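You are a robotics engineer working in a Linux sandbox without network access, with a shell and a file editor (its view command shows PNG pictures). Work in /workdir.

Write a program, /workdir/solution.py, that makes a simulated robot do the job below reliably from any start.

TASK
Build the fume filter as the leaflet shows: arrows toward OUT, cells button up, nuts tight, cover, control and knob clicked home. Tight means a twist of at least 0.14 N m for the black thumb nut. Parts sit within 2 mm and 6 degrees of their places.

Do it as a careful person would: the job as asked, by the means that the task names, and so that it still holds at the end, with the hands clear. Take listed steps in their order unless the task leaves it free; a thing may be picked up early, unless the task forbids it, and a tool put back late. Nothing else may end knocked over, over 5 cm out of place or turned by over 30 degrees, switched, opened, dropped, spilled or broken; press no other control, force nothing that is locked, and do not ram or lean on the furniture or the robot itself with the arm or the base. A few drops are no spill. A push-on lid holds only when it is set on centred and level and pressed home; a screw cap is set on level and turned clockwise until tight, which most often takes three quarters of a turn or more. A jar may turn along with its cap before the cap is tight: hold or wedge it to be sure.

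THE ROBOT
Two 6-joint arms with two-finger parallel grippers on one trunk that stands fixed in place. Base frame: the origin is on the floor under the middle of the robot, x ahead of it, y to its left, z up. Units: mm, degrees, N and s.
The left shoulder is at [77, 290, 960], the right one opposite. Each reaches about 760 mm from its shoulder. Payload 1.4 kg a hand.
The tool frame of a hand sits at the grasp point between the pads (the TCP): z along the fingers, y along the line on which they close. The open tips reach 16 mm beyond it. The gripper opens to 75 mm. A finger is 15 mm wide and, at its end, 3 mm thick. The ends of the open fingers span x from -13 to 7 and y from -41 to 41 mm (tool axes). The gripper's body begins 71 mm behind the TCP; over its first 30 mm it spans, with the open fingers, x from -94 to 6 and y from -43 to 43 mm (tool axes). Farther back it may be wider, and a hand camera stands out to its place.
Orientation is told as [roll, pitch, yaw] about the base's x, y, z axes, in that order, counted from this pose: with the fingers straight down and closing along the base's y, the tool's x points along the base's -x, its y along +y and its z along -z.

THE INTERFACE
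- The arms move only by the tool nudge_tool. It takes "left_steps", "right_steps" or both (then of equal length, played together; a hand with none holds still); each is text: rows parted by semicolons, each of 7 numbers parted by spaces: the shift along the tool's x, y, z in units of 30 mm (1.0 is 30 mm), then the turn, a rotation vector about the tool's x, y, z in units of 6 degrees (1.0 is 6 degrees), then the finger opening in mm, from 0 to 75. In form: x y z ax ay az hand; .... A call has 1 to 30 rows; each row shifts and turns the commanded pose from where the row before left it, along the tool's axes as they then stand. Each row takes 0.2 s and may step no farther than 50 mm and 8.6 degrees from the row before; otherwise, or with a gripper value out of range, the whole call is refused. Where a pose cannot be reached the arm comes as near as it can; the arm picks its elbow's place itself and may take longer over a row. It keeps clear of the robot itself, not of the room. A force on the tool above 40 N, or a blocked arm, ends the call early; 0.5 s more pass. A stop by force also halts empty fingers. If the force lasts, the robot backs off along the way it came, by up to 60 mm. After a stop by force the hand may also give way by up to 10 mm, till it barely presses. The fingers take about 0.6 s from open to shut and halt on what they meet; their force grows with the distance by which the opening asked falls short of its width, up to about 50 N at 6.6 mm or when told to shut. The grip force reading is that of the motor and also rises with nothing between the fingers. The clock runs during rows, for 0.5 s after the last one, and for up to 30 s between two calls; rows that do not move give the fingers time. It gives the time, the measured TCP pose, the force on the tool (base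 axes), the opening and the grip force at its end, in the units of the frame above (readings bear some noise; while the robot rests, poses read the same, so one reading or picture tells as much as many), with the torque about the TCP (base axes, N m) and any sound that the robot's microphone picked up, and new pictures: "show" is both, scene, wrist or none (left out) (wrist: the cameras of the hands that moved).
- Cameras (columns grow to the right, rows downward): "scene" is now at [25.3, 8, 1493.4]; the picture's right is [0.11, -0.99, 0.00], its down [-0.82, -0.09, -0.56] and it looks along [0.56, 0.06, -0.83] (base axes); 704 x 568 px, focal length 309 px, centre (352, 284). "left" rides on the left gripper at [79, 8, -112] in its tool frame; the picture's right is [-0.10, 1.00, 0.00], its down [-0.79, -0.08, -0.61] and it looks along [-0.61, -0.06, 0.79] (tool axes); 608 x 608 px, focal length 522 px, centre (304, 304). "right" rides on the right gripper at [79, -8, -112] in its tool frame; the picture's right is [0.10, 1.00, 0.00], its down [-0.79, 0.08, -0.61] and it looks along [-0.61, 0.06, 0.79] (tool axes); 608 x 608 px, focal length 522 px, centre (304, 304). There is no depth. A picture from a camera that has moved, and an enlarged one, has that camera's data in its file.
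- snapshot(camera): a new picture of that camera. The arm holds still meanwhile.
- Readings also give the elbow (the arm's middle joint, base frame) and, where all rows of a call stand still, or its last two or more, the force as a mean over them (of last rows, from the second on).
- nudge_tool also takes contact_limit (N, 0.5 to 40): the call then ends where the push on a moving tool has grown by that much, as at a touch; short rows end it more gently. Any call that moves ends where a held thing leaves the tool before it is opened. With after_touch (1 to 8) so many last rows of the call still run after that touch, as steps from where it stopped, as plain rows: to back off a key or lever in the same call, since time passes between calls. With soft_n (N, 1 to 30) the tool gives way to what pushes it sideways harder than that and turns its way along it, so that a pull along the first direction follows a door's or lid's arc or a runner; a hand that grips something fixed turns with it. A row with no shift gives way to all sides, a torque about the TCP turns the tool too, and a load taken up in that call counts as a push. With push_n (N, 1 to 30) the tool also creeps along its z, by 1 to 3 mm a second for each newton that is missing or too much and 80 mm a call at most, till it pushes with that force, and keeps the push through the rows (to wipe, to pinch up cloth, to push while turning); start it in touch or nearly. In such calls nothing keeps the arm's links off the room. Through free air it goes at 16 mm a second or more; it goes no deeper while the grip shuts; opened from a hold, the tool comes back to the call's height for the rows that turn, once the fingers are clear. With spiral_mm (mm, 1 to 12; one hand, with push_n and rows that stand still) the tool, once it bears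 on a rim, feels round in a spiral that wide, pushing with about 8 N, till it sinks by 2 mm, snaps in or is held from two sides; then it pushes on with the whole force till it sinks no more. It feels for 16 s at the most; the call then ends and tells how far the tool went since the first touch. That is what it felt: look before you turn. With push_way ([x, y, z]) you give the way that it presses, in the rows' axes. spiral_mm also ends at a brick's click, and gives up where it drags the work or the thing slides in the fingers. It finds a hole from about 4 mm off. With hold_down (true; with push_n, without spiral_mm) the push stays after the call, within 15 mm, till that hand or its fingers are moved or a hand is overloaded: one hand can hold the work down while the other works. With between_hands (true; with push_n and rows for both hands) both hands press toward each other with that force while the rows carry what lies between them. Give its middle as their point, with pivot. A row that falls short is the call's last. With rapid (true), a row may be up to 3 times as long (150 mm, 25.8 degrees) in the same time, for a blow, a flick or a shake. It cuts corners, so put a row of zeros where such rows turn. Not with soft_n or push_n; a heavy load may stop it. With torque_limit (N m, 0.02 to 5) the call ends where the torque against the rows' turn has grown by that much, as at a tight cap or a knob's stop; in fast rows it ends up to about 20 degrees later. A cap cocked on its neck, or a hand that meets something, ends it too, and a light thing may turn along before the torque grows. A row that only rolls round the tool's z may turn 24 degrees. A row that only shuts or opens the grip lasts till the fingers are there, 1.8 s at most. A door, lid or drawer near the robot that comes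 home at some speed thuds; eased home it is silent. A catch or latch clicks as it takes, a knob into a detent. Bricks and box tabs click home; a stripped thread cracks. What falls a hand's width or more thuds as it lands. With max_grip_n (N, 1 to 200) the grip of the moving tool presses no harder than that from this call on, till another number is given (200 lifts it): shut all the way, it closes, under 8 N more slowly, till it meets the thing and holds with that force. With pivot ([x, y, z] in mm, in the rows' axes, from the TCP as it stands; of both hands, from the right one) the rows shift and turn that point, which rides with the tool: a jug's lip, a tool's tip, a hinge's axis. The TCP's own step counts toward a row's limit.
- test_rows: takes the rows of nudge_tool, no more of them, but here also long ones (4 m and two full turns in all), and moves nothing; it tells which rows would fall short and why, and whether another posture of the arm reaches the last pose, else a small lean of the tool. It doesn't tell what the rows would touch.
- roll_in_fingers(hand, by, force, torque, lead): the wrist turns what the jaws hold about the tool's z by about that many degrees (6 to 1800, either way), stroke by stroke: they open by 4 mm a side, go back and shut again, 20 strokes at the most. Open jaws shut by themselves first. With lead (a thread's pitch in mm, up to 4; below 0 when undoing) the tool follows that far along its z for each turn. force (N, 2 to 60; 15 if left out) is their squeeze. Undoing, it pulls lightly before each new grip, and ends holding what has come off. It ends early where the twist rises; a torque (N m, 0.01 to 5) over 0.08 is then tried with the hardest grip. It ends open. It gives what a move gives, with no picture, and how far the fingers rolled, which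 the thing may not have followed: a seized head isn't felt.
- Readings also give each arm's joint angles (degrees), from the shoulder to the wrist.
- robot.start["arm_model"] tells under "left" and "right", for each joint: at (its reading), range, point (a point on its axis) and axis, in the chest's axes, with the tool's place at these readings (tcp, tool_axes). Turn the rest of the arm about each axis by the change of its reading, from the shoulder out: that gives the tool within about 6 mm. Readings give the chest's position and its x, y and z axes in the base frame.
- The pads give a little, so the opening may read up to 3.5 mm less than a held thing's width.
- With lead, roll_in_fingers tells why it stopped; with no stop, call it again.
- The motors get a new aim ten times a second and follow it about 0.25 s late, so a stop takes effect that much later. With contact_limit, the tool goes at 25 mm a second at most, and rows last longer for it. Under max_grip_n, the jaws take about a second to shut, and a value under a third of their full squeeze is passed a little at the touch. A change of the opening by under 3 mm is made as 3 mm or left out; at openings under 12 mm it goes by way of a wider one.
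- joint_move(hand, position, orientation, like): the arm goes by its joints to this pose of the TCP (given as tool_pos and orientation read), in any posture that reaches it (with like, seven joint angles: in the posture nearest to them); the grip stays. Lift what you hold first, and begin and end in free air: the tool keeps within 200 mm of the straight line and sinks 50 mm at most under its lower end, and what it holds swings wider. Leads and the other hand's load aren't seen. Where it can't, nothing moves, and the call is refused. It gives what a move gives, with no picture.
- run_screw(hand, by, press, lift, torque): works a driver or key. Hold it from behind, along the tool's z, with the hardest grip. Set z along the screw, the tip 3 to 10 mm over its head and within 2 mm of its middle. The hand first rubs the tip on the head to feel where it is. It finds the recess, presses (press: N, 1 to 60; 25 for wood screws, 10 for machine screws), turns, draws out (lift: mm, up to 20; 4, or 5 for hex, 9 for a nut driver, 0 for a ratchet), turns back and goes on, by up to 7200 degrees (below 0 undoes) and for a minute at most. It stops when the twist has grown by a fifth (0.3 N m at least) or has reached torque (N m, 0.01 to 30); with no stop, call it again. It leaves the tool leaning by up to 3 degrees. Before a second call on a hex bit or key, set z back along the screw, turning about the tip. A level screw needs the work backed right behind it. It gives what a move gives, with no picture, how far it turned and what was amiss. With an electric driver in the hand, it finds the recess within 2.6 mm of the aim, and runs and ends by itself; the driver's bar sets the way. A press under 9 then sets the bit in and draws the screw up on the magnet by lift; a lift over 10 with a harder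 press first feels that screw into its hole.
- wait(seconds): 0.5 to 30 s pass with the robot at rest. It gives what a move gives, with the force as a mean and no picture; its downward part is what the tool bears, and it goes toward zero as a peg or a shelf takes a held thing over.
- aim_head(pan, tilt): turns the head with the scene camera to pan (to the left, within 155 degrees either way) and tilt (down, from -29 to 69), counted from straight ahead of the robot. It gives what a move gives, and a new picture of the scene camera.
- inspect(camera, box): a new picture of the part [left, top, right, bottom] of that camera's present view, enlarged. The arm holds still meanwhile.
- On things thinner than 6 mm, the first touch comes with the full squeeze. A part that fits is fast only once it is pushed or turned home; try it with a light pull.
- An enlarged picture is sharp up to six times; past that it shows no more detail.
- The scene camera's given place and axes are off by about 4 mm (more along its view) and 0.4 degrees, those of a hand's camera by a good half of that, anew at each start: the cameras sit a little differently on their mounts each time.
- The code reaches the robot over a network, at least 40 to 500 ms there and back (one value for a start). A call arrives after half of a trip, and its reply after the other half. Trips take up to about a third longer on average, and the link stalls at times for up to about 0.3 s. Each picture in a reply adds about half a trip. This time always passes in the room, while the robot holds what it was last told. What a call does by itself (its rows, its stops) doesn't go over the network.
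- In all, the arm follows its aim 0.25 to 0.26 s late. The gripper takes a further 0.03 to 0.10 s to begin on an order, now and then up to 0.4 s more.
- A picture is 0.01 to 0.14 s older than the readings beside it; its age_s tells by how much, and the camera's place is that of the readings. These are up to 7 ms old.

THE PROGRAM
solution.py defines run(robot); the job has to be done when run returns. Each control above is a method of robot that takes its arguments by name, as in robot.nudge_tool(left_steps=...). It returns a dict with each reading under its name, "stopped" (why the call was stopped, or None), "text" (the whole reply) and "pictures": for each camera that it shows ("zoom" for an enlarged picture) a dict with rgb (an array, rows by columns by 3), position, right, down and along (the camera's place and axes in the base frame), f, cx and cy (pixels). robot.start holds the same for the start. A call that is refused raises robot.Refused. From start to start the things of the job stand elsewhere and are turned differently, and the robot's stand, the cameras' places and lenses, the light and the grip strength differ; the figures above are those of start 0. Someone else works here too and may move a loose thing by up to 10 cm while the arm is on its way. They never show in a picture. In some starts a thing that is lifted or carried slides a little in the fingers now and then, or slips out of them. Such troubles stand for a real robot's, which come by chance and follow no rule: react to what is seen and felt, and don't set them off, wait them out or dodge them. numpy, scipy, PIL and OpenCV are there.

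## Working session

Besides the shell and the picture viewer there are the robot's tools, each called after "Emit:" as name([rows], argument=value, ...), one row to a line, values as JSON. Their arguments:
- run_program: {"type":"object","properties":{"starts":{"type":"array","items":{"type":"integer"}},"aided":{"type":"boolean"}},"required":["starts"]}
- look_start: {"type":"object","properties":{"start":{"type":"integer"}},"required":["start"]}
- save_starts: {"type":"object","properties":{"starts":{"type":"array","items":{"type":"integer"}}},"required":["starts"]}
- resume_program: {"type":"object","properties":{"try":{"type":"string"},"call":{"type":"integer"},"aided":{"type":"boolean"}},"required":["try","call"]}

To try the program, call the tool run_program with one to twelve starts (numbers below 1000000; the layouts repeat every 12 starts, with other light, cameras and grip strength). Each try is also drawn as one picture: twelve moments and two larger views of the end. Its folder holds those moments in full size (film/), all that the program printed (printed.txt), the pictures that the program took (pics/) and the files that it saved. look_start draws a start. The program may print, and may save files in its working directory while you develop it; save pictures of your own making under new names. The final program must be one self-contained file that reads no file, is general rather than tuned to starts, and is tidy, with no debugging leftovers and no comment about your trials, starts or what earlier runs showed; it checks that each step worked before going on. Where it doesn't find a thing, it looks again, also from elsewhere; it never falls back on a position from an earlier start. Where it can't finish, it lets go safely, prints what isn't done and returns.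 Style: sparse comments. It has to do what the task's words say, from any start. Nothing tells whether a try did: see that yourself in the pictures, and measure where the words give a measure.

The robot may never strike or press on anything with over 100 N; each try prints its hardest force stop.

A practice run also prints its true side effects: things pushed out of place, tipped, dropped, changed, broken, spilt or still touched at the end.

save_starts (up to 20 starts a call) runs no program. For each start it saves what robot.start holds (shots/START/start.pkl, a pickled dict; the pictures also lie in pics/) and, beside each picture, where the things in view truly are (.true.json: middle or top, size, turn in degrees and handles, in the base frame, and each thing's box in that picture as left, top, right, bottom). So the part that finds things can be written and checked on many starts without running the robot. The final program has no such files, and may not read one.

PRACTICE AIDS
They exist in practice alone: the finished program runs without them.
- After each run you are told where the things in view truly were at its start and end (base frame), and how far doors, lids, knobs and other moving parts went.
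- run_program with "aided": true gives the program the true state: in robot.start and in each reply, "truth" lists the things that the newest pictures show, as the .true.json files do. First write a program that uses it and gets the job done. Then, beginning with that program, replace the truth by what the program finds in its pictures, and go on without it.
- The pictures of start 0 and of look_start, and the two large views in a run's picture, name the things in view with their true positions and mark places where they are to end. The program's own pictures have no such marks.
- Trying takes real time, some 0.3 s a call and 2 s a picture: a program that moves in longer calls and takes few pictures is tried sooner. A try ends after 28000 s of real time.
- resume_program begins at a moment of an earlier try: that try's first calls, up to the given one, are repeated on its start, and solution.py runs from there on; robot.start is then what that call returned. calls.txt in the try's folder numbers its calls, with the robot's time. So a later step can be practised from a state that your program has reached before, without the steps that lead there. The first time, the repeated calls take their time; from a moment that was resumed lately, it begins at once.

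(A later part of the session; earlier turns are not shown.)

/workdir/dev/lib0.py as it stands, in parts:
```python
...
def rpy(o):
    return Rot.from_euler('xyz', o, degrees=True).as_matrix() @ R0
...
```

Emit:
run_program(starts=[0], aided=true)

```text
start 0: the program ran to its end; ended at 47 s after 54 calls; force stops 0; side effects: none; picture: runs/005_start0/film.png
truly, at the start (base frame, mm): filter base middle [560.0, -7.0, 780.0], turned -68.0 degrees; filter grille middle [443.0, 383.0, 765.0], turned -81.0 degrees; dust filter middle [397.0, 202.0, 765.0], turned -67.0 degrees; pleated filter middle [569.0, 238.0, 765.0], turned -84.0 degrees; carbon cartridge middle [483.0, 264.0, 765.0], turned -98.0 degrees; carbon cartridge middle [561.0, 144.0, 765.0], turned -89.0 degrees; filter fan middle [566.0, 301.0, 765.0], turned -94.0 degrees; filter grille middle [691.0, 122.0, 765.0], turned -123.0 degrees; filter hood middle [627.0, -223.0, 764.0], turned -95.0 degrees; damper ring middle [512.0, -137.0, 744.0], turned -92.0 degrees; battery cell middle [508.0, 199.0, 758.0], turned -125.0 degrees; damper ring middle [515.0, -175.0, 744.0], turned -91.0 degrees; battery cell middle [376.0, 69.0, 758.0], turned -62.0 degrees; black thumb nut middle [442.0, -256.0, 747.0], turned -81.0 degrees; black thumb nut middle [557.0, -337.0, 747.0], turned -113.0 degrees; cell cover middle [431.0, -197.0, 752.0], turned -59.0 degrees
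truly, at the end (base frame, mm): filter base middle [560.0, -7.0, 780.0], turned -68.0 degrees; dust filter middle [397.0, 202.0, 765.0], turned -67.0 degrees; pleated filter middle [569.0, 238.0, 765.0], turned -84.0 degrees; carbon cartridge middle [561.0, 144.0, 765.0], turned -89.0 degrees; filter grille middle [691.0, 122.0, 765.0], turned -123.0 degrees; filter hood middle [627.0, -223.0, 764.0], turned -95.0 degrees; damper ring middle [512.0, -137.0, 744.0], turned -92.0 degrees; battery cell middle [508.0, 199.0, 758.0], turned -125.0 degrees; damper ring middle [515.0, -175.0, 744.0], turned -91.0 degrees; battery cell middle [376.0, 69.0, 758.0], turned -62.0 degrees; black thumb nut middle [442.0, -256.0, 747.0], turned -81.0 degrees; black thumb nut middle [557.0, -337.0, 747.0], turned -113.0 degrees; cell cover middle [431.0, -197.0, 752.0], turned -59.0 degrees; speed control middle [411.0, -72.0, 755.0], turned -115.0 degrees; speed knob middle [485.0, -211.0, 747.0], turned -81.0 degrees; leaflet middle [851.0, 35.0, 873.0], turned -91.0 degrees
{'stopped': None, 'text': 'every row is in reach', 'every row is in reach': '', 'truth': [{'name': 'filter base', 'centre': [560.0, -7.0, 780.0], 'size': [150.0, 126.0, 80.0], 'yaw': -68.0, 'tilt': 0, 'foot_top_z': [740.0, 820.0]}, {'name': 'filter grille', 'centre': [443.0, 383.0, 765.0], 'size': [10.0, 50.0, 50.0], 'yaw': -81.0, 'tilt': 0, 'foot_top_z': [740.0, 790.0]}, {'name': 'dust filter', 'centre': [397.0, 202.0, 765.0], 'size': [12.0, 50.0, 50.0], 'yaw': -67.0, 'tilt': 0, 'foot_top_z': [740.0, 790.0]}, {'name': 'carbon cartridge', 'centre': [561.0, 144.0, 765.0], 'size': [15.0, 50.0, 50.0], 'yaw': -89.0, 'tilt': 0, 'foot_top_z': [740.0, 790.0]}, {'name': 'filter fan', 'centre': [566.0, 301.0, 765.0],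 'size': [20.0, 50.0, 50.0], 'yaw': -94.0, 'tilt': 0, 'foot_top_z': [740.0, 790.0]}, {'name': 'filter grille', 'centre': [691.0, 122.0, 765.0], 'size': [10.0, 50.0, 50.0], 'yaw': -123.0, 'tilt': 0, 'foot_top_z': [740.0, 790.0]}, {'name': 'filter hood', 'centre': [627.0, -223.0, 764.0], 'size': [136.0, 108.0, 47.0], 'yaw': -95.0, 'tilt': 0, 'foot_top_z': [740.0, 787.0]}, {'name': 'damper ring', 'centre': [512.0, -137.0, 744.0], 'size': [18.0, 18.0, 8.0], 'yaw': -92.0, 'tilt': 0, 'foot_top_z': [740.0, 748.0]}, {'name': 'battery cell', 'centre': [508.0, 199.0, 758.0], 'size': [18.0, 18.0, 35.0], 'yaw': -125.0, 'tilt': 0, 'foot_top_z': [740.0, 775.0]}, {'name': 'damper ring', 'centre': [515.0, -175.0, 744.0], 'size': [18.0, 18.0, 8.0], 'yaw': -91.0, 'tilt': 0, 'foot_top_z': [740.0, 748.0]}, {'name': 'battery cell', 'centre': [376.0, 69.0, 758.0], 'size': [18.0, 18.0, 35.0], 'yaw': -62.0, 'tilt': 0, 'foot_top_z': [740.0, 775.0]}, {'name': 'black thumb nut', 'centre': [442.0, -256.0, 747.0], 'size': [22.0, 22.0, 13.0], 'yaw': -81.0, 'tilt': 0, 'foot_top_z': [740.0, 753.0]}, {'name': 'black thumb nut', 'centre': [557.0, -337.0, 747.0], 'size': [22.0, 22.0, 13.0], 'yaw': -113.0, 'tilt': 0, 'foot_top_z': [740.0, 753.0]}, {'name': 'cell cover', 'centre': [431.0, -197.0, 752.0], 'size': [53.0, 27.0, 24.0], 'yaw': -59.0, 'tilt': 0, 'foot_top_z': [740.0, 764.0]}, {'name': 'speed control', 'centre': [411.0, -72.0, 755.0], 'size': [30.0, 24.0, 30.0], 'yaw': -115.0, 'tilt': 0, 'foot_top_z': [740.0, 770.0]}, {'name': 'speed knob', 'centre': [485.0, -211.0, 747.0], 'size': [20.0, 20.0, 14.0], 'yaw': -81.0, 'tilt': 0, 'foot_top_z': [740.0, 754.0]}], 'pictures': {}}
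```

```bash
cd /workdir; python3 - <<'EOF'
import pickle
L=pickle.load(open('runs/005_start0/log.pkl','rb'))
print(L[2][2]['text'])
for n,kw,r in L[2:-1]:
    print(kw['left_steps'][:28].replace('0.000000','0').replace('0.033333','1'), r['time_s'], r['left_tool_pos'], r['left_orientation'], r['left_wrist_force'], [x for i,x in enumerate(r['left_joint angles']) if i!=2])
EOF
ls runs/005_start0/pics
```

```text
time_s: 4.5
left_tool_pos: [443.3, 83.6, 932.1]
left_orientation: [0.7, -2.0, -36.6]
left_wrist_force: [-7.7, 5.2, -1.8]
left_ft_torque: [-0.06, -0.13, 0.06]
left_opening: 75.0
left_gripper_force: 0.0
left_joint angles: [30.3, 52.1, 0.0, 39.9, 86.0, 90.4, -6.4]
left_elbow: [257.2, 185.1, 1121.9]
left hand out of reach, approached as far as the arm can: row 6 (row 6: joint 4 at its end (1 is at the shoulder); short by 10.0 mm and 2.0 degrees)
right_tool_pos: [294.5, -479.4, 980.7]
right_orientation: [-0.4, 0.2, -30.5]
right_wrist_force: [-3.9, 3.0, -2.1]
right_ft_torque: [-0.04, 0.01, -0.07]
right_opening: 75.0
right_gripper_force: 0.1
right_joint angles: [-36.3, 14.8, 0.0, 87.7, 77.6, 90.4, -5.8]
right_elbow: [130.1, -351.9, 1215.0]
left joints allow a turn about the tool's z of: [110.0, -130.0]
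chest position: [0.1, 0.2, 960.0]
chest axes: [[1.0, 0.0, 0.0], [0.0, 1.0, 0.0], [0.0, 0.0, 1.0]]
head pan, tilt: [6.4, 56.0]
-0.77517 -0.31948 0.25199 0. 4.5 [443.3, 83.6, 932.1] [0.7, -2.0, -36.6] [-7.7, 5.2, -1.8] [30.3, 52.1, 39.9, 86.0, 90.4, -6.4]
0 0 0 0 0 0 75 5.3 [444.8, 83.6, 933.7] [0.7, -2.4, -37.6] [-6.9, 4.2, -2.7] [30.3, 52.1, 39.5, 86.0, 90.4, -7.3]
0 0 0 0 0 0 75 6.2 [444.8, 83.5, 933.7] [0.7, -2.4, -37.6] [-6.3, 4.7, -3.2] [30.3, 52.1, 39.4, 86.0, 90.4, -7.3]
0 0 0 0 0 0 75 7.0 [444.8, 83.4, 933.7] [0.7, -2.4, -37.6] [-6.5, 3.2, -2.7] [30.3, 52.1, 39.4, 86.0, 90.4, -7.3]
1 0 0 0 7.9 [445.0, 83.1, 933.8] [0.7, -2.4, -37.6] [-1.5, 1.7, -1.5] [30.3, 52.2, 39.3, 86.1, 90.4, -7.3]
1 0 0 0 8.7 [442.4, 84.2, 930.3] [0.6, -1.5, -37.7] [3.1, -1.6, 2.3] [30.3, 52.3, 40.0, 86.1, 90.4, -7.3]
1 0 0 0 9.6 [440.5, 85.3, 928.0] [0.5, -0.9, -37.7] [3.5, -2.2, 0.9] [30.3, 52.3, 40.6, 86.1, 90.4, -7.3]
1 0 0 0 10.4 [438.1, 86.8, 924.5] [0.4, 0.0, -37.7] [5.5, -2.5, 0.5] [30.3, 52.4, 41.4, 86.2, 90.4, -7.3]
1 0 0 0 11.2 [436.5, 87.8, 922.8] [0.4, 0.6, -37.7] [6.1, -2.6, 2.3] [30.3, 52.4, 41.9, 86.2, 90.4, -7.3]
1 0 0 0 12.0 [433.3, 89.5, 919.5] [0.2, 1.6, -37.7] [9.1, -4.0, 0.9] [30.3, 52.4, 42.9, 86.2, 90.4, -7.4]
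1 0 0 0 12.8 [432.6, 89.9, 920.6] [0.2, 1.5, -37.7] [8.4, -5.8, 1.7] [30.4, 51.9, 43.5, 86.0, 90.4, -7.4]
1 0 0 0 13.6 [431.1, 90.7, 920.9] [0.2, 1.6, -37.8] [8.1, -4.2, 1.0] [30.3, 51.4, 44.4, 85.8, 90.4, -7.4]
-1 0 0  14.4 [431.0, 90.6, 920.9] [0.2, 1.6, -37.8] [0.1, 0.2, -0.6] [30.4, 51.3, 44.5, 85.7, 90.4, -7.4]
-1 0 0  15.3 [432.1, 89.9, 922.5] [0.3, 1.1, -37.8] [-1.8, 1.4, -2.8] [30.4, 51.2, 44.1, 85.7, 90.4, -7.4]
-1 0 0  16.1 [435.0, 87.9, 926.2] [0.4, 0.1, -37.8] [-2.8, 1.8, -3.1] [30.4, 51.2, 43.2, 85.7, 90.4, -7.4]
-1 0 0  16.9 [435.0, 87.8, 926.4] [0.4, 0.1, -37.8] [-1.5, 2.1, -2.2] [30.4, 51.2, 43.1, 85.7, 90.4, -7.4]
-1 0 0  17.7 [437.2, 86.7, 931.5] [0.5, -0.8, -37.8] [-4.8, 3.6, -1.5] [30.4, 51.1, 42.0, 86.0, 90.4, -7.4]
-1 0 0  18.6 [440.8, 84.6, 936.7] [0.7, -2.1, -37.8] [-7.4, 4.8, -2.3] [30.4, 51.1, 40.7, 86.1, 90.4, -7.4]
-1 0 0  19.4 [442.8, 83.2, 936.7] [0.7, -2.5, -37.8] [-7.3, 6.0, -3.0] [30.4, 51.4, 40.0, 86.1, 90.4, -7.4]
-1 0 0  20.2 [445.4, 81.7, 936.5] [0.8, -3.0, -37.8] [-7.4, 4.7, -2.8] [30.4, 51.9, 39.1, 86.0, 90.4, -7.4]
0 1 0 0 21.0 [445.5, 81.6, 936.5] [0.8, -3.0, -37.9] [-7.1, 4.7, -2.4] [30.4, 51.9, 39.0, 86.0, 90.4, -7.4]
0 1 0 0 21.8 [445.7, 81.5, 936.3] [0.8, -3.0, -37.9] [-8.1, 4.9, -3.2] [30.4, 52.0, 38.9, 86.0, 90.4, -7.4]
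0 1 0 0 22.7 [445.9, 81.6, 936.3] [0.8, -3.0, -37.9] [-4.9, 2.7, -2.0] [30.4, 52.0, 38.8, 86.0, 90.4, -7.5]
0 1 0 0 23.7 [446.1, 82.0, 936.3] [0.8, -3.0, -38.0] [-9.3, 4.5, -3.3] [30.4, 52.0, 38.9, 85.9, 90.4, -7.6]
0 1 0 0 24.5 [447.3, 82.2, 936.8] [0.9, -3.2, -38.0] [-7.2, 5.3, -2.0] [30.3, 52.0, 38.7, 86.0, 90.4, -7.7]
0 1 0 0 25.3 [447.7, 83.0, 936.4] [0.9, -3.2, -38.0] [-9.1, 5.7, -3.1] [30.2, 52.1, 38.7, 85.9, 90.4, -7.9]
0 1 0 0 26.1 [449.0, 82.9, 937.0] [0.9, -3.4, -38.1] [-8.9, 3.4, -2.8] [30.1, 52.2, 38.4, 85.9, 90.4, -8.0]
0 1 0 0 27.0 [449.4, 83.0, 937.0] [0.9, -3.4, -38.2] [-0.6, -0.9, 0.5] [30.1, 52.3, 38.2, 86.0, 90.4, -8.1]
0 -1 0  27.8 [449.4, 83.1, 936.9] [0.9, -3.4, -38.2] [-2.3, 0.4, -0.3] [30.1, 52.3, 38.2, 86.0, 90.4, -8.1]
0 -1 0  28.6 [449.2, 82.9, 936.6] [0.9, -3.4, -38.2] [0.6, -1.2, 0.8] [30.1, 52.3, 38.2, 86.0, 90.4, -8.1]
0 -1 0  29.4 [448.8, 82.6, 936.5] [0.9, -3.3, -38.2] [-1.1, 0.1, 0.2] [30.2, 52.3, 38.3, 86.0, 90.4, -8.1]
0 -1 0  30.2 [448.3, 82.1, 935.7] [0.9, -3.2, -38.3] [2.3, -1.4, 1.4] [30.2, 52.3, 38.4, 86.0, 90.4, -8.0]
0 -1 0  31.1 [446.9, 82.1, 934.9] [0.8, -2.9, -38.4] [1.5, -0.8, 2.2] [30.3, 52.4, 38.6, 86.0, 90.4, -8.0]
0 -1 0  31.9 [446.8, 82.1, 934.8] [0.8, -2.9, -38.4] [2.2, -1.3, 0.9] [30.3, 52.4, 38.6, 86.0, 90.4, -8.0]
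0 -1 0  32.7 [446.4, 81.7, 934.3] [0.8, -2.8, -38.4] [3.0, -0.3, 1.9] [30.4, 52.4, 38.7, 86.0, 90.4, -8.0]
0 -1 0  33.5 [446.1, 81.6, 934.3] [0.8, -2.8, -38.4] [-0.6, 0.8, -0.5] [30.4, 52.4, 38.8, 86.0, 90.4, -8.0]
0 0 1 0 34.4 [445.2, 81.9, 933.2] [0.8, -2.5, -38.4] [0.8, -0.3, 0.8] [30.4, 52.4, 39.0, 86.0, 90.4, -8.0]
0 0 1 0 35.3 [444.1, 82.8, 931.0] [0.7, -2.0, -38.4] [2.7, -1.6, 1.4] [30.4, 52.5, 39.5, 86.0, 90.4, -8.0]
0 0 1 0 36.1 [443.9, 82.8, 930.3] [0.7, -1.8, -38.4] [1.8, -1.4, 1.1] [30.4, 52.5, 39.6, 86.0, 90.4, -8.0]
0 0 1 0 36.9 [443.8, 82.6, 930.1] [0.7, -1.8, -38.4] [3.4, -1.6, 1.0] [30.5, 52.5, 39.6, 86.0, 90.4, -8.0]
0 0 1 0 37.7 [440.6, 84.3, 925.9] [0.5, -0.7, -38.4] [3.5, -1.4, 1.2] [30.5, 52.5, 40.7, 86.0, 90.4, -8.0]
0 0 1 0 38.5 [440.5, 84.3, 925.9] [0.5, -0.7, -38.5] [3.5, -1.9, 1.6] [30.5, 52.5, 40.7, 86.0, 90.4, -8.0]
0 0 1 0 39.4 [440.1, 84.8, 925.1] [0.5, -0.5, -38.5] [3.9, -2.7, 2.5] [30.5, 52.6, 40.9, 86.0, 90.4, -8.0]
0 0 1 0 40.2 [438.0, 85.5, 921.4] [0.4, 0.2, -38.5] [5.4, -2.5, 1.9] [30.5, 52.6, 41.7, 85.8, 90.4, -8.0]
0 0 -1  41.0 [438.3, 85.2, 921.3] [0.4, 0.1, -38.5] [5.9, -2.0, 1.5] [30.5, 52.6, 41.7, 85.7, 90.4, -8.0]
0 0 -1  41.8 [437.6, 85.5, 921.2] [0.4, 0.2, -38.5] [-2.3, 2.6, -2.2] [30.5, 52.5, 41.9, 85.7, 90.4, -8.0]
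0 0 -1  42.6 [438.7, 85.1, 922.7] [0.4, -0.2, -38.5] [-4.3, 3.1, -2.8] [30.5, 52.5, 41.6, 85.7, 90.4, -8.0]
0 0 -1  43.5 [439.1, 85.0, 923.4] [0.4, -0.3, -38.5] [-4.8, 3.3, -2.3] [30.5, 52.5, 41.4, 85.8, 90.4, -8.0]
0 0 -1  44.3 [439.3, 84.6, 925.6] [0.5, -0.5, -38.5] [-2.9, 2.5, -1.6] [30.5, 52.5, 41.0, 86.0, 90.4, -8.0]
0 0 -1  45.1 [439.2, 84.7, 925.9] [0.5, -0.5, -38.5] [-4.3, 2.3, -2.4] [30.5, 52.4, 40.9, 86.1, 90.4, -8.0]
0 0 -1  45.9 [439.6, 84.5, 926.5] [0.5, -0.6, -38.5] [-4.9, 3.1, -2.3] [30.5, 52.4, 40.8, 86.1, 90.4, -8.0]
0 0 -1  46.7 [443.4, 82.4, 931.1] [0.7, -1.9, -38.5] [-5.8, 3.4, -2.5] [30.5, 52.3, 39.6, 86.0, 90.4, -8.0]
000_left.json
000_left.png
000_right.json
000_right.png
000_scene.json
000_scene.png
002_left.json
002_left.png
```

```bash
cd /workdir; python3 - <<'EOF'
import pickle, numpy as np
from scipy.spatial.transform import Rotation as Rot
np.set_printoptions(precision=2,suppress=True)
def fk(m,q):
    R=np.eye(3);t=np.zeros(3);P=[];A=[]
    for i in range(7):
        a=np.array(m['axis'][i]);p=np.array(m['point'][i])
        P.append(R@p+t);A.append(R@a)
        if not a.any(): continue
        a=a/np.linalg.norm(a)
        Ri=Rot.from_rotvec(a*(q[i]-m['at'][i]),degrees=True).as_matrix()
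        t=R@(p-Ri@p)+t;R=R@Ri
    return R@np.array(m['tcp'])+t,R@np.array(m['tool_axes']).T,np.array(P),np.array(A)
for s in (0,1,2,5):
    S=pickle.load(open(f'shots/{s}/start.pkl','rb'))
    print(S['chest position'],S['chest axes'],S['left_tool_pos'],S['right_tool_pos'],S['head pan, tilt'])
    for c in ('scene','left','right'):
        p=S['pictures'][c]; print('  ',c,p['f'],p['rgb'].shape, p['position'] if c=='scene' else '')
    for h in ('left','right'):
        p,R,P,A=fk(S['arm_model'][h],[0,0,0,90,90,90,0])
        print(h,p,R.ravel()); 
        if s==0: print(P,A)
        from dev.lib0 import rpy
        pic=S['pictures'][h];Rt=rpy(S[h+'_orientation'])
        print('   cam in tool',Rt.T@(np.array(pic['position'])-S[h+'_tool_pos']),[np.round(Rt.T@np.array(pic[k]),3) for k in('right','down','along')])
EOF
```

```text
[0.1, 0.2, 960.0] [[1.0, 0.0, 0.0], [0.0, 1.0, 0.0], [0.0, 0.0, 1.0]] [307.1, 136.7, 973.9] [297.6, -148.7, 1019.5] [6.4, 56.0]
   scene 309.4 (568, 704, 3) [  25.3    8.  1493.4]
   left 521.8 (608, 608, 3) 
   right 521.8 (608, 608, 3) 
left [281.01 300.    83.73] [-1. -0.  0. -0.  1. -0. -0.  0. -1.]
[[ 60.   300.   -40.9 ]
 [ 80.02 299.97   0.  ]
 [ 80.02 299.97   0.  ]
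 [ 80.   300.02 264.03]
 [325.   299.96 323.98]
 [364.48 300.02 249.98]
 [324.97 299.99 214.68]] [[ 0.  0. -1.]
 [-0.  1.  0.]
 [ 0.  0.  0.]
 [-0.  1.  0.]
 [-0.  1.  0.]
 [ 1.  0.  0.]
 [-0.  0.  1.]]
   cam in tool [  79.76    6.97 -111.88] [array([-0.1 ,  0.99, -0.  ]), array([-0.79, -0.08, -0.61]), array([-0.61, -0.06,  0.79])]
right [ 281.   -300.01   83.74] [-1. -0. -0.  0.  1.  0.  0.  0. -1.]
[[  60.   -300.    -40.9 ]
 [  79.95 -299.97   -0.  ]
 [  79.95 -299.97   -0.  ]
 [  80.   -300.    263.98]
 [ 324.96 -299.93  324.04]
 [ 364.48 -300.    250.03]
 [ 325.02 -300.01  214.74]] [[ 0.  0.  1.]
 [-0.  1.  0.]
 [ 0.  0.  0.]
 [-0.  1.  0.]
 [-0.  1. -0.]
 [-1. -0. -0.]
 [-0.  0. -1.]]
   cam in tool [  79.37   -6.94 -112.14] [array([ 0.1 ,  0.99, -0.  ]), array([-0.79,  0.08, -0.61]), array([-0.61,  0.06,  0.79])]
[0.0, 0.1, 960.1] [[1.0, 0.0, 0.0], [0.0, 1.0, 0.0], [0.0, 0.0, 1.0]] [260.0, 462.0, 971.5] [309.0, -121.7, 973.4] [-7.0, 48.6]
   scene 326.0 (568, 704, 3) [  32.5   -9.6 1503.1]
   left 521.8 (608, 608, 3) 
   right 521.8 (608, 608, 3) 
left [281.01 299.98  83.64] [-1. -0. -0. -0.  1.  0.  0.  0. -1.]
   cam in tool [  80.      7.98 -112.16] [array([-0.1 ,  0.99,  0.  ]), array([-0.79, -0.08, -0.61]), array([-0.61, -0.06,  0.79])]
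right [ 280.95 -300.03   83.66] [-1. -0. -0. -0.  1. -0.  0.  0. -1.]
   cam in tool [  79.1    -7.36 -111.79] [array([0.1 , 0.99, 0.  ]), array([-0.79,  0.08, -0.61]), array([-0.61,  0.06,  0.79])]
[0.1, 0.0, 960.0] [[1.0, 0.0, 0.0], [0.0, 1.0, 0.0], [0.0, 0.0, 1.0]] [305.3, 129.8, 973.7] [272.5, -447.1, 970.8] [4.1, 60.2]
   scene 285.7 (568, 704, 3) [  21.1    4.8 1487.6]
   left 521.8 (608, 608, 3) 
   right 521.8 (608, 608, 3) 
left [281.   300.02  83.7 ] [-1.  0.  0. -0.  1.  0. -0. -0. -1.]
   cam in tool [  79.6     8.29 -112.14] [array([-0.1 ,  0.99, -0.  ]), array([-0.79, -0.08, -0.61]), array([-0.61, -0.06,  0.79])]
right [ 280.98 -299.99   83.65] [-1.  0.  0.  0.  1.  0.  0.  0. -1.]
   cam in tool [  78.88   -8.4  -112.17] [array([ 0.1 ,  0.99, -0.  ]), array([-0.79,  0.08, -0.61]), array([-0.61,  0.06,  0.79])]
[0.0, 0.1, 960.0] [[1.0, 0.0, 0.0], [0.0, 1.0, 0.0], [0.0, 0.0, 1.0]] [251.7, 476.2, 1011.3] [314.7, -102.8, 973.8] [1.4, 60.1]
   scene 355.2 (568, 704, 3) [  21.1    1.7 1488.3]
   left 521.8 (608, 608, 3) 
   right 521.8 (608, 608, 3) 
left [280.96 300.    83.74] [-1.  0.  0.  0.  1. -0. -0. -0. -1.]
   cam in tool [  79.81    6.95 -111.91] [array([-0.1 ,  0.99, -0.  ]), array([-0.79, -0.08, -0.61]), array([-0.61, -0.06,  0.79])]
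right [ 281.05 -300.01   83.75] [-1.  0.  0.  0.  1. -0. -0. -0. -1.]
   cam in tool [  80.09   -7.16 -111.82] [array([ 0.1 ,  0.99, -0.  ]), array([-0.79,  0.08, -0.61]), array([-0.61,  0.06,  0.79])]
```

View /workdir/runs/005_start0/pics/002_left.png

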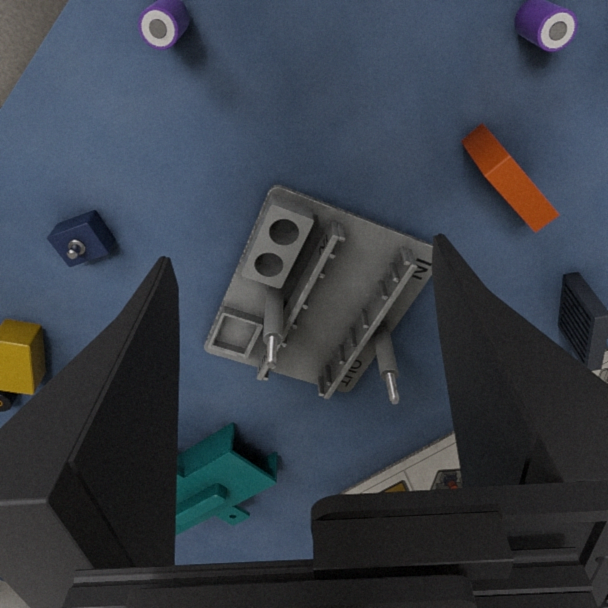

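```bash
cd /workdir; cat > dev/kin.py <<'EOF'
import numpy as np, pickle, json
from scipy.spatial.transform import Rotation as Rot
R0 = np.diag([-1.0, 1.0, -1.0])
SIDE = {'left': 1.0, 'right': -1.0}
TCP = np.array([44.0, 0.0, 166.3])
QLO = np.array([-148, -88, 2, -88, 2, -118.]); QHI = np.array([173, 118, 175, 88, 178, 118.])
def rx(a): c, s = np.cos(np.radians(a)), np.sin(np.radians(a)); return np.array([[1, 0, 0], [0, c, -s], [0, s, c]])
def ry(a): c, s = np.cos(np.radians(a)), np.sin(np.radians(a)); return np.array([[c, 0, s], [0, 1, 0], [-s, 0, c]])
def rz(a): c, s = np.cos(np.radians(a)), np.sin(np.radians(a)); return np.array([[c, -s, 0], [s, c, 0], [0, 0, 1]])
def rpy(o): return rz(o[2]) @ ry(o[1]) @ rx(o[0]) @ R0
def to_rpy(R): return Rot.from_matrix(R @ R0).as_euler('xyz', degrees=True)
def fk(h, q):
    s = SIDE[h]; A = rz(-s * q[0]); psi = q[1] + q[2] + q[3] - 180
    w = np.array([20., 0, 0]) + ry(q[1]) @ [0, 0, 264.] + ry(q[1] + q[2] - 90) @ [245., 0, 60] + ry(psi) @ [0, 0, -74.]
    R = A @ ry(psi) @ rx(s * (q[4] - 90)) @ rz(s * q[5]) @ R0
    return np.array([60, 300 * s, 960.]) + A @ w + R @ TCP, R
def ik(h, p, R):
    s = SIDE[h]; w = np.asarray(p, float) - R @ TCP - [60, 300 * s, 960.]
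    t = np.degrees(np.arctan2(w[1], w[0])); M = rz(-t) @ R @ R0
    psi = np.degrees(np.arctan2(M[0, 2], M[2, 2])); a5 = -np.degrees(np.arcsin(np.clip(M[1, 2], -1, 1))); a6 = np.degrees(np.arctan2(M[1, 0], M[1, 1]))
    e = rz(-t) @ w - [20, 0, 0] - ry(psi) @ [0, 0, -74.]
    L = np.hypot(245, 60); d = np.hypot(e[0], e[2]); c = (d * d - 264 ** 2 - L * L) / (2 * 264 * L)
    if abs(c) > 1: return None
    b = np.arccos(c); q2 = np.degrees(np.arctan2(e[0], e[2]) - np.arctan2(L * np.sin(b), 264 + L * np.cos(b)))
    q3 = np.degrees(b + np.arctan2(60, 245))
    return np.array([-s * t, q2, q3, psi + 180 - q2 - q3, 90 + s * a5, s * a6])
def joints(r, h): return np.delete(np.array(r[h + '_joint angles'], float), 2)
def pose(r, h): return np.array(r[h + '_tool_pos'], float), rpy(r[h + '_orientation'])
def fmt(rows): return '; '.join(' '.join('%.5f' % v for v in r) for r in rows)
def row(pa, Ra, pb, Rb, g): return list(Ra.T @ (pb - pa) / 30) + list(Rot.from_matrix(Ra.T @ Rb).as_rotvec(degrees=True) / 6) + [g]
def project(pic, P):
    d = np.asarray(P, float) - pic['position']; z = d @ np.array(pic['along'])
    return np.stack([pic['cx'] + pic['f'] * (d @ np.array(pic['right'])) / z, pic['cy'] + pic['f'] * (d @ np.array(pic['down'])) / z], -1)
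def zoom_at(robot, cam, pic, P, k=6):
    u, v = project(pic, P); H, W = pic['rgb'].shape[:2]; w, h = W / k, H / k
    l = min(max(u - w / 2, 0), W - w); t = min(max(v - h / 2, 0), H - h)
    return robot.inspect(camera=cam, box=[l, t, l + w, t + h])
def leaned(h, p, lean, j6=0., side=0.):
    s = SIDE[h]; t = np.degrees(np.arctan2(p[1] - 300 * s, p[0] - 60))
    for _ in range(5):
        R = rz(t) @ ry(-lean) @ rx(side) @ rz(j6) @ R0
        w = np.asarray(p) - R @ TCP; t = np.degrees(np.arctan2(w[1] - 300 * s, w[0] - 60))
    return R
class Rec:
    def __init__(s, robot):
        s.robot = robot; s.start = robot.start; s.Refused = robot.Refused; s.log = [('start', {}, robot.start, None)]; s.tag = None
    def __getattr__(s, name):
        f = getattr(s.robot, name)
        def call(**kw):
            r = f(**kw); s.log.append((name, kw, r, s.tag)); return r
        return call
    def save(s): pickle.dump(s.log, open('log.pkl', 'wb'))
class Arm:
    def __init__(s, robot, h):
        s.robot, s.h, s.r = robot, h, robot.start; s.p, s.R = pose(s.r, h); s.g = s.r[h + '_opening']
    def q(s): return ik(s.h, s.p, s.R)
    def play(s, poses, **kw):
        for i in range(0, len(poses), 30):
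            rows = []
            for p, R in poses[i:i + 30]:
                rows.append(row(s.p, s.R, p, R, s.g)); s.p, s.R = p, R
            s.robot.tag = (s.h, s.q())
            s.r = s.robot.nudge_tool(**{s.h + '_steps': fmt(rows)}, **kw)
        return s.r
    def goq(s, q, n=1, hold=0, **kw):
        q0 = s.q(); q = np.asarray(q, float)
        while True:
            P = [fk(s.h, q0 + (q - q0) * i / n) for i in range(n + 1)]
            if all(np.linalg.norm(b[0] - a[0]) < 40 and Rot.from_matrix(a[1].T @ b[1]).magnitude() < np.radians(8) for a, b in zip(P, P[1:])): break
            n += 1
        return s.play(P[1:] + P[-1:] * hold, **kw)
    def go(s, p, R, **kw): return s.goq(ik(s.h, p, R), **kw)
    def line(s, p, R=None, step=30., hold=0, **kw):
        R = s.R if R is None else R; p = np.asarray(p, float); rv = Rot.from_matrix(s.R.T @ R).as_rotvec()
        n = max(1, int(np.ceil(max(np.linalg.norm(p - s.p) / step, np.degrees(np.linalg.norm(rv)) / 7))))
        P = [(s.p + (p - s.p) * i / n, s.R @ Rot.from_rotvec(rv * i / n).as_matrix()) for i in range(1, n + 1)]
        return s.play(P + P[-1:] * hold, **kw)
    def jm(s, p, R):
        s.p, s.R = np.asarray(p, float), R; s.robot.tag = (s.h, s.q())
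        s.r = s.robot.joint_move(hand=s.h, position=[float(v) for v in p], orientation=[float(v) for v in to_rpy(R)]); return s.r
    def grip(s, g, n=1, **kw):
        s.g = g; return s.play([(s.p, s.R)] * n, **kw)
def run(robot):
    robot = Rec(robot)
    try: go(robot)
    finally: robot.save()
EOF
python3 - <<'EOF'
import sys; sys.path.insert(0,'/workdir/dev')
from kin import *
np.set_printoptions(precision=2,suppress=True)
L=pickle.load(open('/workdir/runs/005_start0/log.pkl','rb'))
for i in (0,2,10):
  r=L[i][2]
  for h in SIDE:
    q=joints(r,h);p,R=fk(h,q); print(p-pose(r,h)[0],to_rpy(R)-r[h+'_orientation'],ik(h,p,R)-q)
# max reach table
for z in (755,780,800,830,860,900):
  out=[]
  for j6,lean in ((0,0),(60,0),(90,0),(0,10),(0,20),(0,30),(0,40),(0,50)):
    best=0
    for r in range(300,760,2):
        p=np.array([60+r,300,z]);q=ik('left',p,leaned('left',p,lean,j6))
        if q is not None and q[3]<85 and q[2]>28: best=r
    out.append(best)
  print(z,out)
EOF
cat dev/kin.py > solution.py; cat >> solution.py <<'EOF'
def go(robot):
    L, Rr = Arm(robot,'left'), Arm(robot,'right')
    Rr.go([300,-480,960], rpy([0,0,-30]))
    p=np.array([400,60,880.]); L.jm(p, leaned('left',p,0,-50))
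    q0=L.q()
    L.goq(q0,hold=3)
    for j in range(6):
        for d in list(np.arange(1,7))+list(np.arange(5,-7,-1))+list(np.arange(-5,1)):
            q=q0.copy(); q[j]+=d*0.5
            L.goq(q,hold=2)
EOF
```

```text
[-0.01  0.17 -0.37] [ 0.05  0.13 -0.  ] [-0.  0. -0.  0.  0. -0.]
[-0.1  -0.04  0.1 ] [-0.02  0.09  0.  ] [ 0. -0.  0. -0.  0.  0.]
[-0.39 -0.33 -0.16] [-0.08  0.06 -0.1 ] [ 0.  0. -0.  0.  0. -0.]
[ 0.27 -0.01 -0.1 ] [ 0.01 -0.06 -0.  ] [-0. -0.  0. -0.  0. -0.]
[ 0.1  -0.05 -0.13] [-0.07 -0.05  0.1 ] [ 0. -0.  0.  0.  0.  0.]
[ 0.23  0.02 -0.41] [ 0.01  0.04 -0.  ] [-0.  0. -0.  0.  0. -0.]
755 [486, 510, 532, 528, 570, 612, 652, 686]
780 [484, 508, 530, 526, 568, 610, 650, 686]
800 [480, 504, 526, 522, 566, 608, 650, 686]
830 [476, 498, 522, 516, 560, 604, 646, 684]
860 [468, 492, 514, 508, 552, 596, 640, 680]
900 [446, 470, 492, 496, 540, 584, 628, 670]
```

Emit:
run_program(starts=[0])

```text
start 0: the program ran to its end; ended at 182 s after 147 calls; force stops 0; side effects: none; picture: runs/006_start0/film.png
truly, at the start (base frame, mm): filter base middle [560.0, -7.0, 780.0], turned -68.0 degrees; filter grille middle [443.0, 383.0, 765.0], turned -81.0 degrees; dust filter middle [397.0, 202.0, 765.0], turned -67.0 degrees; pleated filter middle [569.0, 238.0, 765.0], turned -84.0 degrees; carbon cartridge middle [483.0, 264.0, 765.0], turned -98.0 degrees; carbon cartridge middle [561.0, 144.0, 765.0], turned -89.0 degrees; filter fan middle [566.0, 301.0, 765.0], turned -94.0 degrees; filter grille middle [691.0, 122.0, 765.0], turned -123.0 degrees; filter hood middle [627.0, -223.0, 764.0], turned -95.0 degrees; damper ring middle [512.0, -137.0, 744.0], turned -92.0 degrees; battery cell middle [508.0, 199.0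, 758.0], turned -125.0 degrees; damper ring middle [515.0, -175.0, 744.0], turned -91.0 degrees; battery cell middle [376.0, 69.0, 758.0], turned -62.0 degrees; black thumb nut middle [442.0, -256.0, 747.0], turned -81.0 degrees; black thumb nut middle [557.0, -337.0, 747.0], turned -113.0 degrees; cell cover middle [431.0, -197.0, 752.0], turned -59.0 degrees
truly, at the end (base frame, mm): filter base middle [560.0, -7.0, 780.0], turned -68.0 degrees; dust filter middle [397.0, 202.0, 765.0], turned -67.0 degrees; pleated filter middle [569.0, 238.0, 765.0], turned -84.0 degrees; carbon cartridge middle [483.0, 264.0, 765.0], turned -98.0 degrees; carbon cartridge middle [561.0, 144.0, 765.0], turned -89.0 degrees; filter grille middle [691.0, 122.0, 765.0], turned -123.0 degrees; filter hood middle [627.0, -223.0, 764.0], turned -95.0 degrees; damper ring middle [512.0, -137.0, 744.0], turned -92.0 degrees; battery cell middle [508.0, 199.0, 758.0], turned -125.0 degrees; damper ring middle [515.0, -175.0, 744.0], turned -91.0 degrees; battery cell middle [376.0, 69.0, 758.0], turned -62.0 degrees; black thumb nut middle [442.0, -256.0, 747.0], turned -81.0 degrees; black thumb nut middle [557.0, -337.0, 747.0], turned -113.0 degrees; cell cover middle [431.0, -197.0, 752.0], turned -59.0 degrees; speed control middle [411.0, -72.0, 755.0], turned -115.0 degrees; speed knob middle [485.0, -211.0, 747.0], turned -81.0 degrees
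```

```bash
cd /workdir; cat > dev/plot.py <<'EOF'
import numpy as np, cv2
COL=[(0,0,220),(0,150,0),(220,0,0),(0,160,200),(180,0,180),(160,160,0),(80,80,80),(0,100,255)]
def panel(series,title='',w=420,h=260,dots=False,xl=None,yl=None):
    im=np.full((h,w,3),255,np.uint8)
    X=np.concatenate([np.asarray(s[0],float) for s in series]);Y=np.concatenate([np.asarray(s[1],float) for s in series])
    x0,x1=xl or (np.nanmin(X),np.nanmax(X));y0,y1=yl or (np.nanmin(Y),np.nanmax(Y))
    if x1==x0:x1+=1
    if y1==y0:y1+=1
    f=lambda x,y:(int(45+(x-x0)/(x1-x0)*(w-55)),int(h-20-(y-y0)/(y1-y0)*(h-40)))
    def ticks(a,b):
        s=10**np.floor(np.log10((b-a)/4));s*=[k for k in(1,2,5,10) if (b-a)/(s*k)<=8][0]
        return np.arange(np.ceil(a/s)*s,b+1e-9,s)
    for t in ticks(x0,x1):
        cv2.line(im,f(t,y0),f(t,y1),(225,225,225));cv2.putText(im,'%g'%round(t,4),(f(t,y0)[0]-8,h-5),0,0.35,(0,0,0),1,cv2.LINE_AA)
    for t in ticks(y0,y1):
        cv2.line(im,f(x0,t),f(x1,t),(225,225,225));cv2.putText(im,'%g'%round(t,4),(2,f(x0,t)[1]+3),0,0.35,(0,0,0),1,cv2.LINE_AA)
    for k,s in enumerate(series):
        P=[f(x,y) for x,y in zip(s[0],s[1]) if np.isfinite(x) and np.isfinite(y)]
        if not dots: cv2.polylines(im,[np.array(P,np.int32)],False,COL[k%8],1,cv2.LINE_AA)
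        for p in P: cv2.circle(im,p,2 if dots else 1,COL[k%8],-1,cv2.LINE_AA)
    cv2.putText(im,title,(50,13),0,0.45,(0,0,0),1,cv2.LINE_AA)
    return im
def grid(ps,out,cols=3):
    while len(ps)%cols: ps.append(np.full_like(ps[0],255))
    cv2.imwrite(out,np.vstack([np.hstack(ps[i:i+cols]) for i in range(0,len(ps),cols)]))
EOF
python3 - <<'EOF'
import sys; sys.path.insert(0,'/workdir/dev')
from kin import *; from plot import *
np.set_printoptions(precision=2,suppress=True)
L=pickle.load(open('/workdir/runs/006_start0/log.pkl','rb'))
print(L[2][2]['text'][:400]); print(L[2][3])
q0=L[3][3][1];ps=[]
for j in range(6):
    S=L[4+24*j:4+24*(j+1)]
    c=np.array([s[3][1] for s in S])-q0;m=np.array([ik('left',*pose(s[2],'left')) for s in S])-q0
    ps.append(panel([(range(24),c[:,j])]+[(range(24),m[:,k]) for k in [j]+[k for k in range(6) if k!=j]],'J%d cmd red, meas green'%(j+1)))
    F=np.array([s[2]['left_wrist_force'] for s in S])
    ps.append(panel([(range(24),F[:,k]) for k in range(3)],'force'))
grid(ps,'/tmp/p.png',4)
EOF
```

```text
time_s: 4.0
left_tool_pos: [393.5, 64.2, 881.9]
left_orientation: [-0.3, 0.7, -85.6]
left_wrist_force: [-5.2, 4.4, 0.0]
left_ft_torque: [0.02, -0.01, 0.05]
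left_opening: 75.0
left_gripper_force: 0.0
left_joint angles: [39.8, 40.6, 0.0, 72.0, 68.1, 90.3, -45.7]
left_elbow: [207.2, 177.1, 1160.9]
right_tool_pos: [299.1, -483.4, 968.0]
right_orientation: [-0.6, -0.9, -30.5]
right_wrist_force: [-0.5, 
('left', array([ 39.86,  41.17,  71.35,  67.48,  90.  , -50.  ]))
```

View /tmp/p.png

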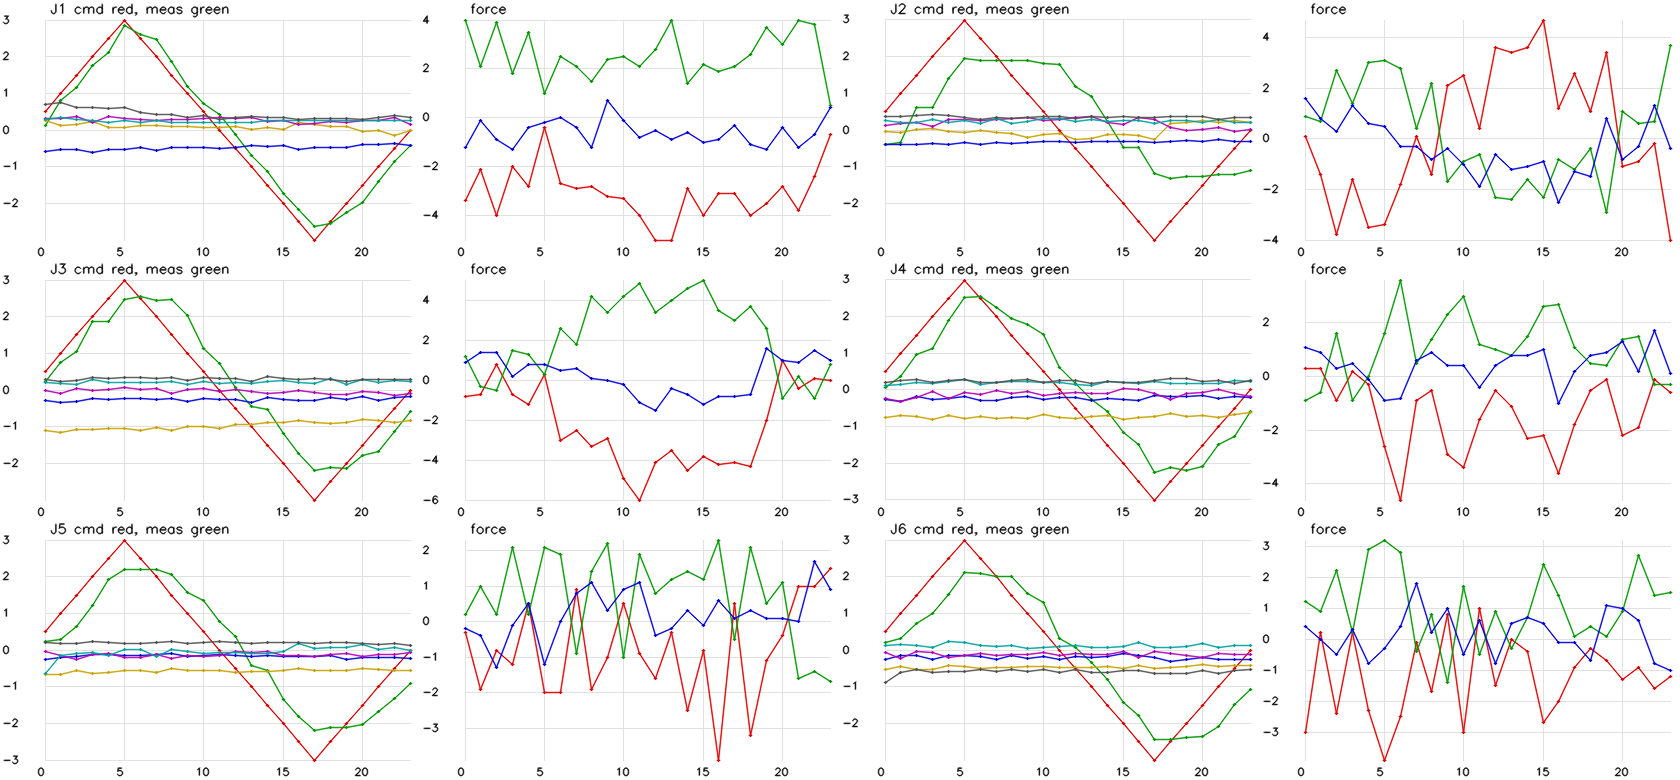

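```bash
cd /workdir; cat dev/kin.py > solution.py; cat >> solution.py <<'EOF'
D=np.array([0.35,1.3,-0.8,-0.8,0.8,0.85])
def go(robot):
    L, Rr = Arm(robot,'left'), Arm(robot,'right')
    Rr.go([300,-480,960], rpy([0,0,-30]))
    p=np.array([400,60,880.]); L.jm(p, leaned('left',p,0,-50))
    q0=L.q(); rng=np.random.default_rng(0)
    pats={
     'none':[0,0,0],
     'a':[(-1)**i*a for i,a in enumerate(np.linspace(1.8,0.6,14))]+[0,0],
     'b':[(-1)**i*a for i,a in enumerate(np.linspace(2.2,0.6,28))]+[0,0],
     'c':[(-1)**i*a for i,a in enumerate(np.linspace(1.6,0.5,14)) for _ in range(2)]+[0,0],
     'd':[(-1)**i*a for i,a in enumerate(np.linspace(1.3,0.5,28))]+[0,0],
     'e':[(-1)**i*a for i,a in enumerate(np.linspace(2.2,0.6,8))]+[0,0],
    }
    res={}
    for k,pat in pats.items():
        res[k]=[]
        for t in range(10):
            q=q0+rng.normal(0,1.,6)
            L.goq(q)
            r=L.play([fk('left',q+D*a) for a in pat])
            res[k].append((q,pose(r,'left'),r['time_s'],r['stopped']))
    pickle.dump(res,open('res.pkl','wb'))
EOF
```

```text
(no output)
```

Emit:
run_program(starts=[0])

```text
start 0: the program ran to its end; ended at 330 s after 122 calls; force stops 0; side effects: none; picture: runs/007_start0/film.png
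truly, at the start (base frame, mm): filter base middle [560.0, -7.0, 780.0], turned -68.0 degrees; filter grille middle [443.0, 383.0, 765.0], turned -81.0 degrees; dust filter middle [397.0, 202.0, 765.0], turned -67.0 degrees; pleated filter middle [569.0, 238.0, 765.0], turned -84.0 degrees; carbon cartridge middle [483.0, 264.0, 765.0], turned -98.0 degrees; carbon cartridge middle [561.0, 144.0, 765.0], turned -89.0 degrees; filter fan middle [566.0, 301.0, 765.0], turned -94.0 degrees; filter grille middle [691.0, 122.0, 765.0], turned -123.0 degrees; filter hood middle [627.0, -223.0, 764.0], turned -95.0 degrees; damper ring middle [512.0, -137.0, 744.0], turned -92.0 degrees; battery cell middle [508.0, 199.0, 758.0], turned -125.0 degrees; damper ring middle [515.0, -175.0, 744.0], turned -91.0 degrees; battery cell middle [376.0, 69.0, 758.0], turned -62.0 degrees; black thumb nut middle [442.0, -256.0, 747.0], turned -81.0 degrees; black thumb nut middle [557.0, -337.0, 747.0], turned -113.0 degrees; cell cover middle [431.0, -197.0, 752.0], turned -59.0 degrees
truly, at the end (base frame, mm): filter base middle [560.0, -7.0, 780.0], turned -68.0 degrees; dust filter middle [397.0, 202.0, 765.0], turned -67.0 degrees; pleated filter middle [569.0, 238.0, 765.0], turned -84.0 degrees; carbon cartridge middle [483.0, 264.0, 765.0], turned -98.0 degrees; carbon cartridge middle [561.0, 144.0, 765.0], turned -89.0 degrees; filter grille middle [691.0, 122.0, 765.0], turned -123.0 degrees; filter hood middle [627.0, -223.0, 764.0], turned -95.0 degrees; damper ring middle [512.0, -137.0, 744.0], turned -92.0 degrees; battery cell middle [508.0, 199.0, 758.0], turned -125.0 degrees; damper ring middle [515.0, -175.0, 744.0], turned -91.0 degrees; battery cell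 middle [376.0, 69.0, 758.0], turned -62.0 degrees; black thumb nut middle [442.0, -256.0, 747.0], turned -81.0 degrees; black thumb nut middle [557.0, -337.0, 747.0], turned -113.0 degrees; cell cover middle [431.0, -197.0, 752.0], turned -59.0 degrees; speed control middle [411.0, -72.0, 755.0], turned -115.0 degrees; speed knob middle [485.0, -211.0, 747.0], turned -81.0 degrees
```

```bash
cd /workdir; python3 - <<'EOF'
import sys; sys.path.insert(0,'/workdir/dev')
from kin import *; from plot import *
np.set_printoptions(precision=2,suppress=True)
res=pickle.load(open('/workdir/runs/007_start0/res.pkl','rb'))
for k,v in res.items():
    e=np.array([ik('left',*x[1])-x[0] for x in v]);d=np.array([x[1][0]-fk('left',x[0])[0] for x in v])
    print(k,e.mean(0),e.std(0),d.mean(0),d.std(0),v[1][2]-v[0][2],[x[3] for x in v if x[3]])
EOF
```

```text
none [-0.13 -0.35 -0.11  0.05  0.16  0.17] [0.21 0.49 0.32 0.6  0.47 0.51] [1.44 0.58 2.89] [2.73 2.91 3.72] 2.3000000000000007 []
a [ 0.07  0.62 -0.    0.12 -0.05  0.16] [0.15 0.56 0.23 0.14 0.15 0.17] [-1.57  0.36 -4.18] [0.78 1.06 3.26] 4.600000000000001 []
b [ 0.13  0.58 -0.25  0.16 -0.03  0.23] [0.16 0.28 0.21 0.12 0.07 0.06] [-0.98 -0.71 -2.97] [1.09 0.86 1.98] 7.400000000000006 []
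c [ 0.11  0.45 -0.23  0.22 -0.07  0.14] [0.08 0.18 0.16 0.08 0.07 0.07] [-1.05 -0.55 -2.13] [0.87 1.   1.5 ] 7.399999999999977 []
d [ 0.1   0.38 -0.02  0.06 -0.04  0.11] [0.19 0.55 0.27 0.21 0.28 0.14] [-1.07 -0.25 -2.57] [1.15 1.59 4.6 ] 7.5 []
e [ 0.03  0.77 -0.36  0.16 -0.04  0.14] [0.17 0.35 0.29 0.15 0.13 0.09] [-0.32 -0.25 -3.9 ] [1.34 0.96 2.38] 3.3999999999999773 []
```

```bash
cd /workdir; cat dev/kin.py > solution.py; cat >> solution.py <<'EOF'
def go(robot):
    A = {h:Arm(robot,h) for h in SIDE}
    B=np.array([502,67,755.])
    A['right'].go([300,-480,960], rpy([0,0,-30]))
    for h in ('left','right'):
        a=A[h]
        for j6,lean,d in ((0,10,(0,0,100)),(-60,5,(0,0,100)),(-110,5,(0,0,100)),(60,5,(0,0,100)),(110,5,(0,0,100)),(0,-20,(0,0,100)),(0,30,(0,0,100))):
            for lean2 in range(lean,60,3):
                R=leaned(h,B,lean2,j6)
                look=R@np.array([-0.61,0,0.79]); p=B-look*230-R@np.array([79,0,-112.])
                p[2]=max(p[2],865)
                q=ik(h,p,R)
                if q is not None and q[3]<84 and q[2]>25: break
            r=a.goq(q,hold=3,show='wrist'); pic=r['pictures'][h]
            for u,v in ((304,200),(304,350)):
                robot.inspect(camera=h,box=[u-150,v-150,u+150,v+150])
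        a.go([300,480*SIDE[h],960], rpy([0,0,30*SIDE[h]]))
    a=A['left']
    r=robot.aim_head(pan=10,tilt=50); pic=r['pictures']['scene']
    for yaw,lean,g in ((0,0,75),(-90,0,75),(-90,0,20),(0,60,75),(0,60,20),(-90,60,20)):
        p=np.array([420,150,930.]); R=leaned('left',p,lean,yaw)
        a.g=g; a.go(p,R,hold=4,show='wrist')
        zoom_at(robot,'scene',pic,p-R[:,2]*60,4)
EOF
```

```text
(no output)
```

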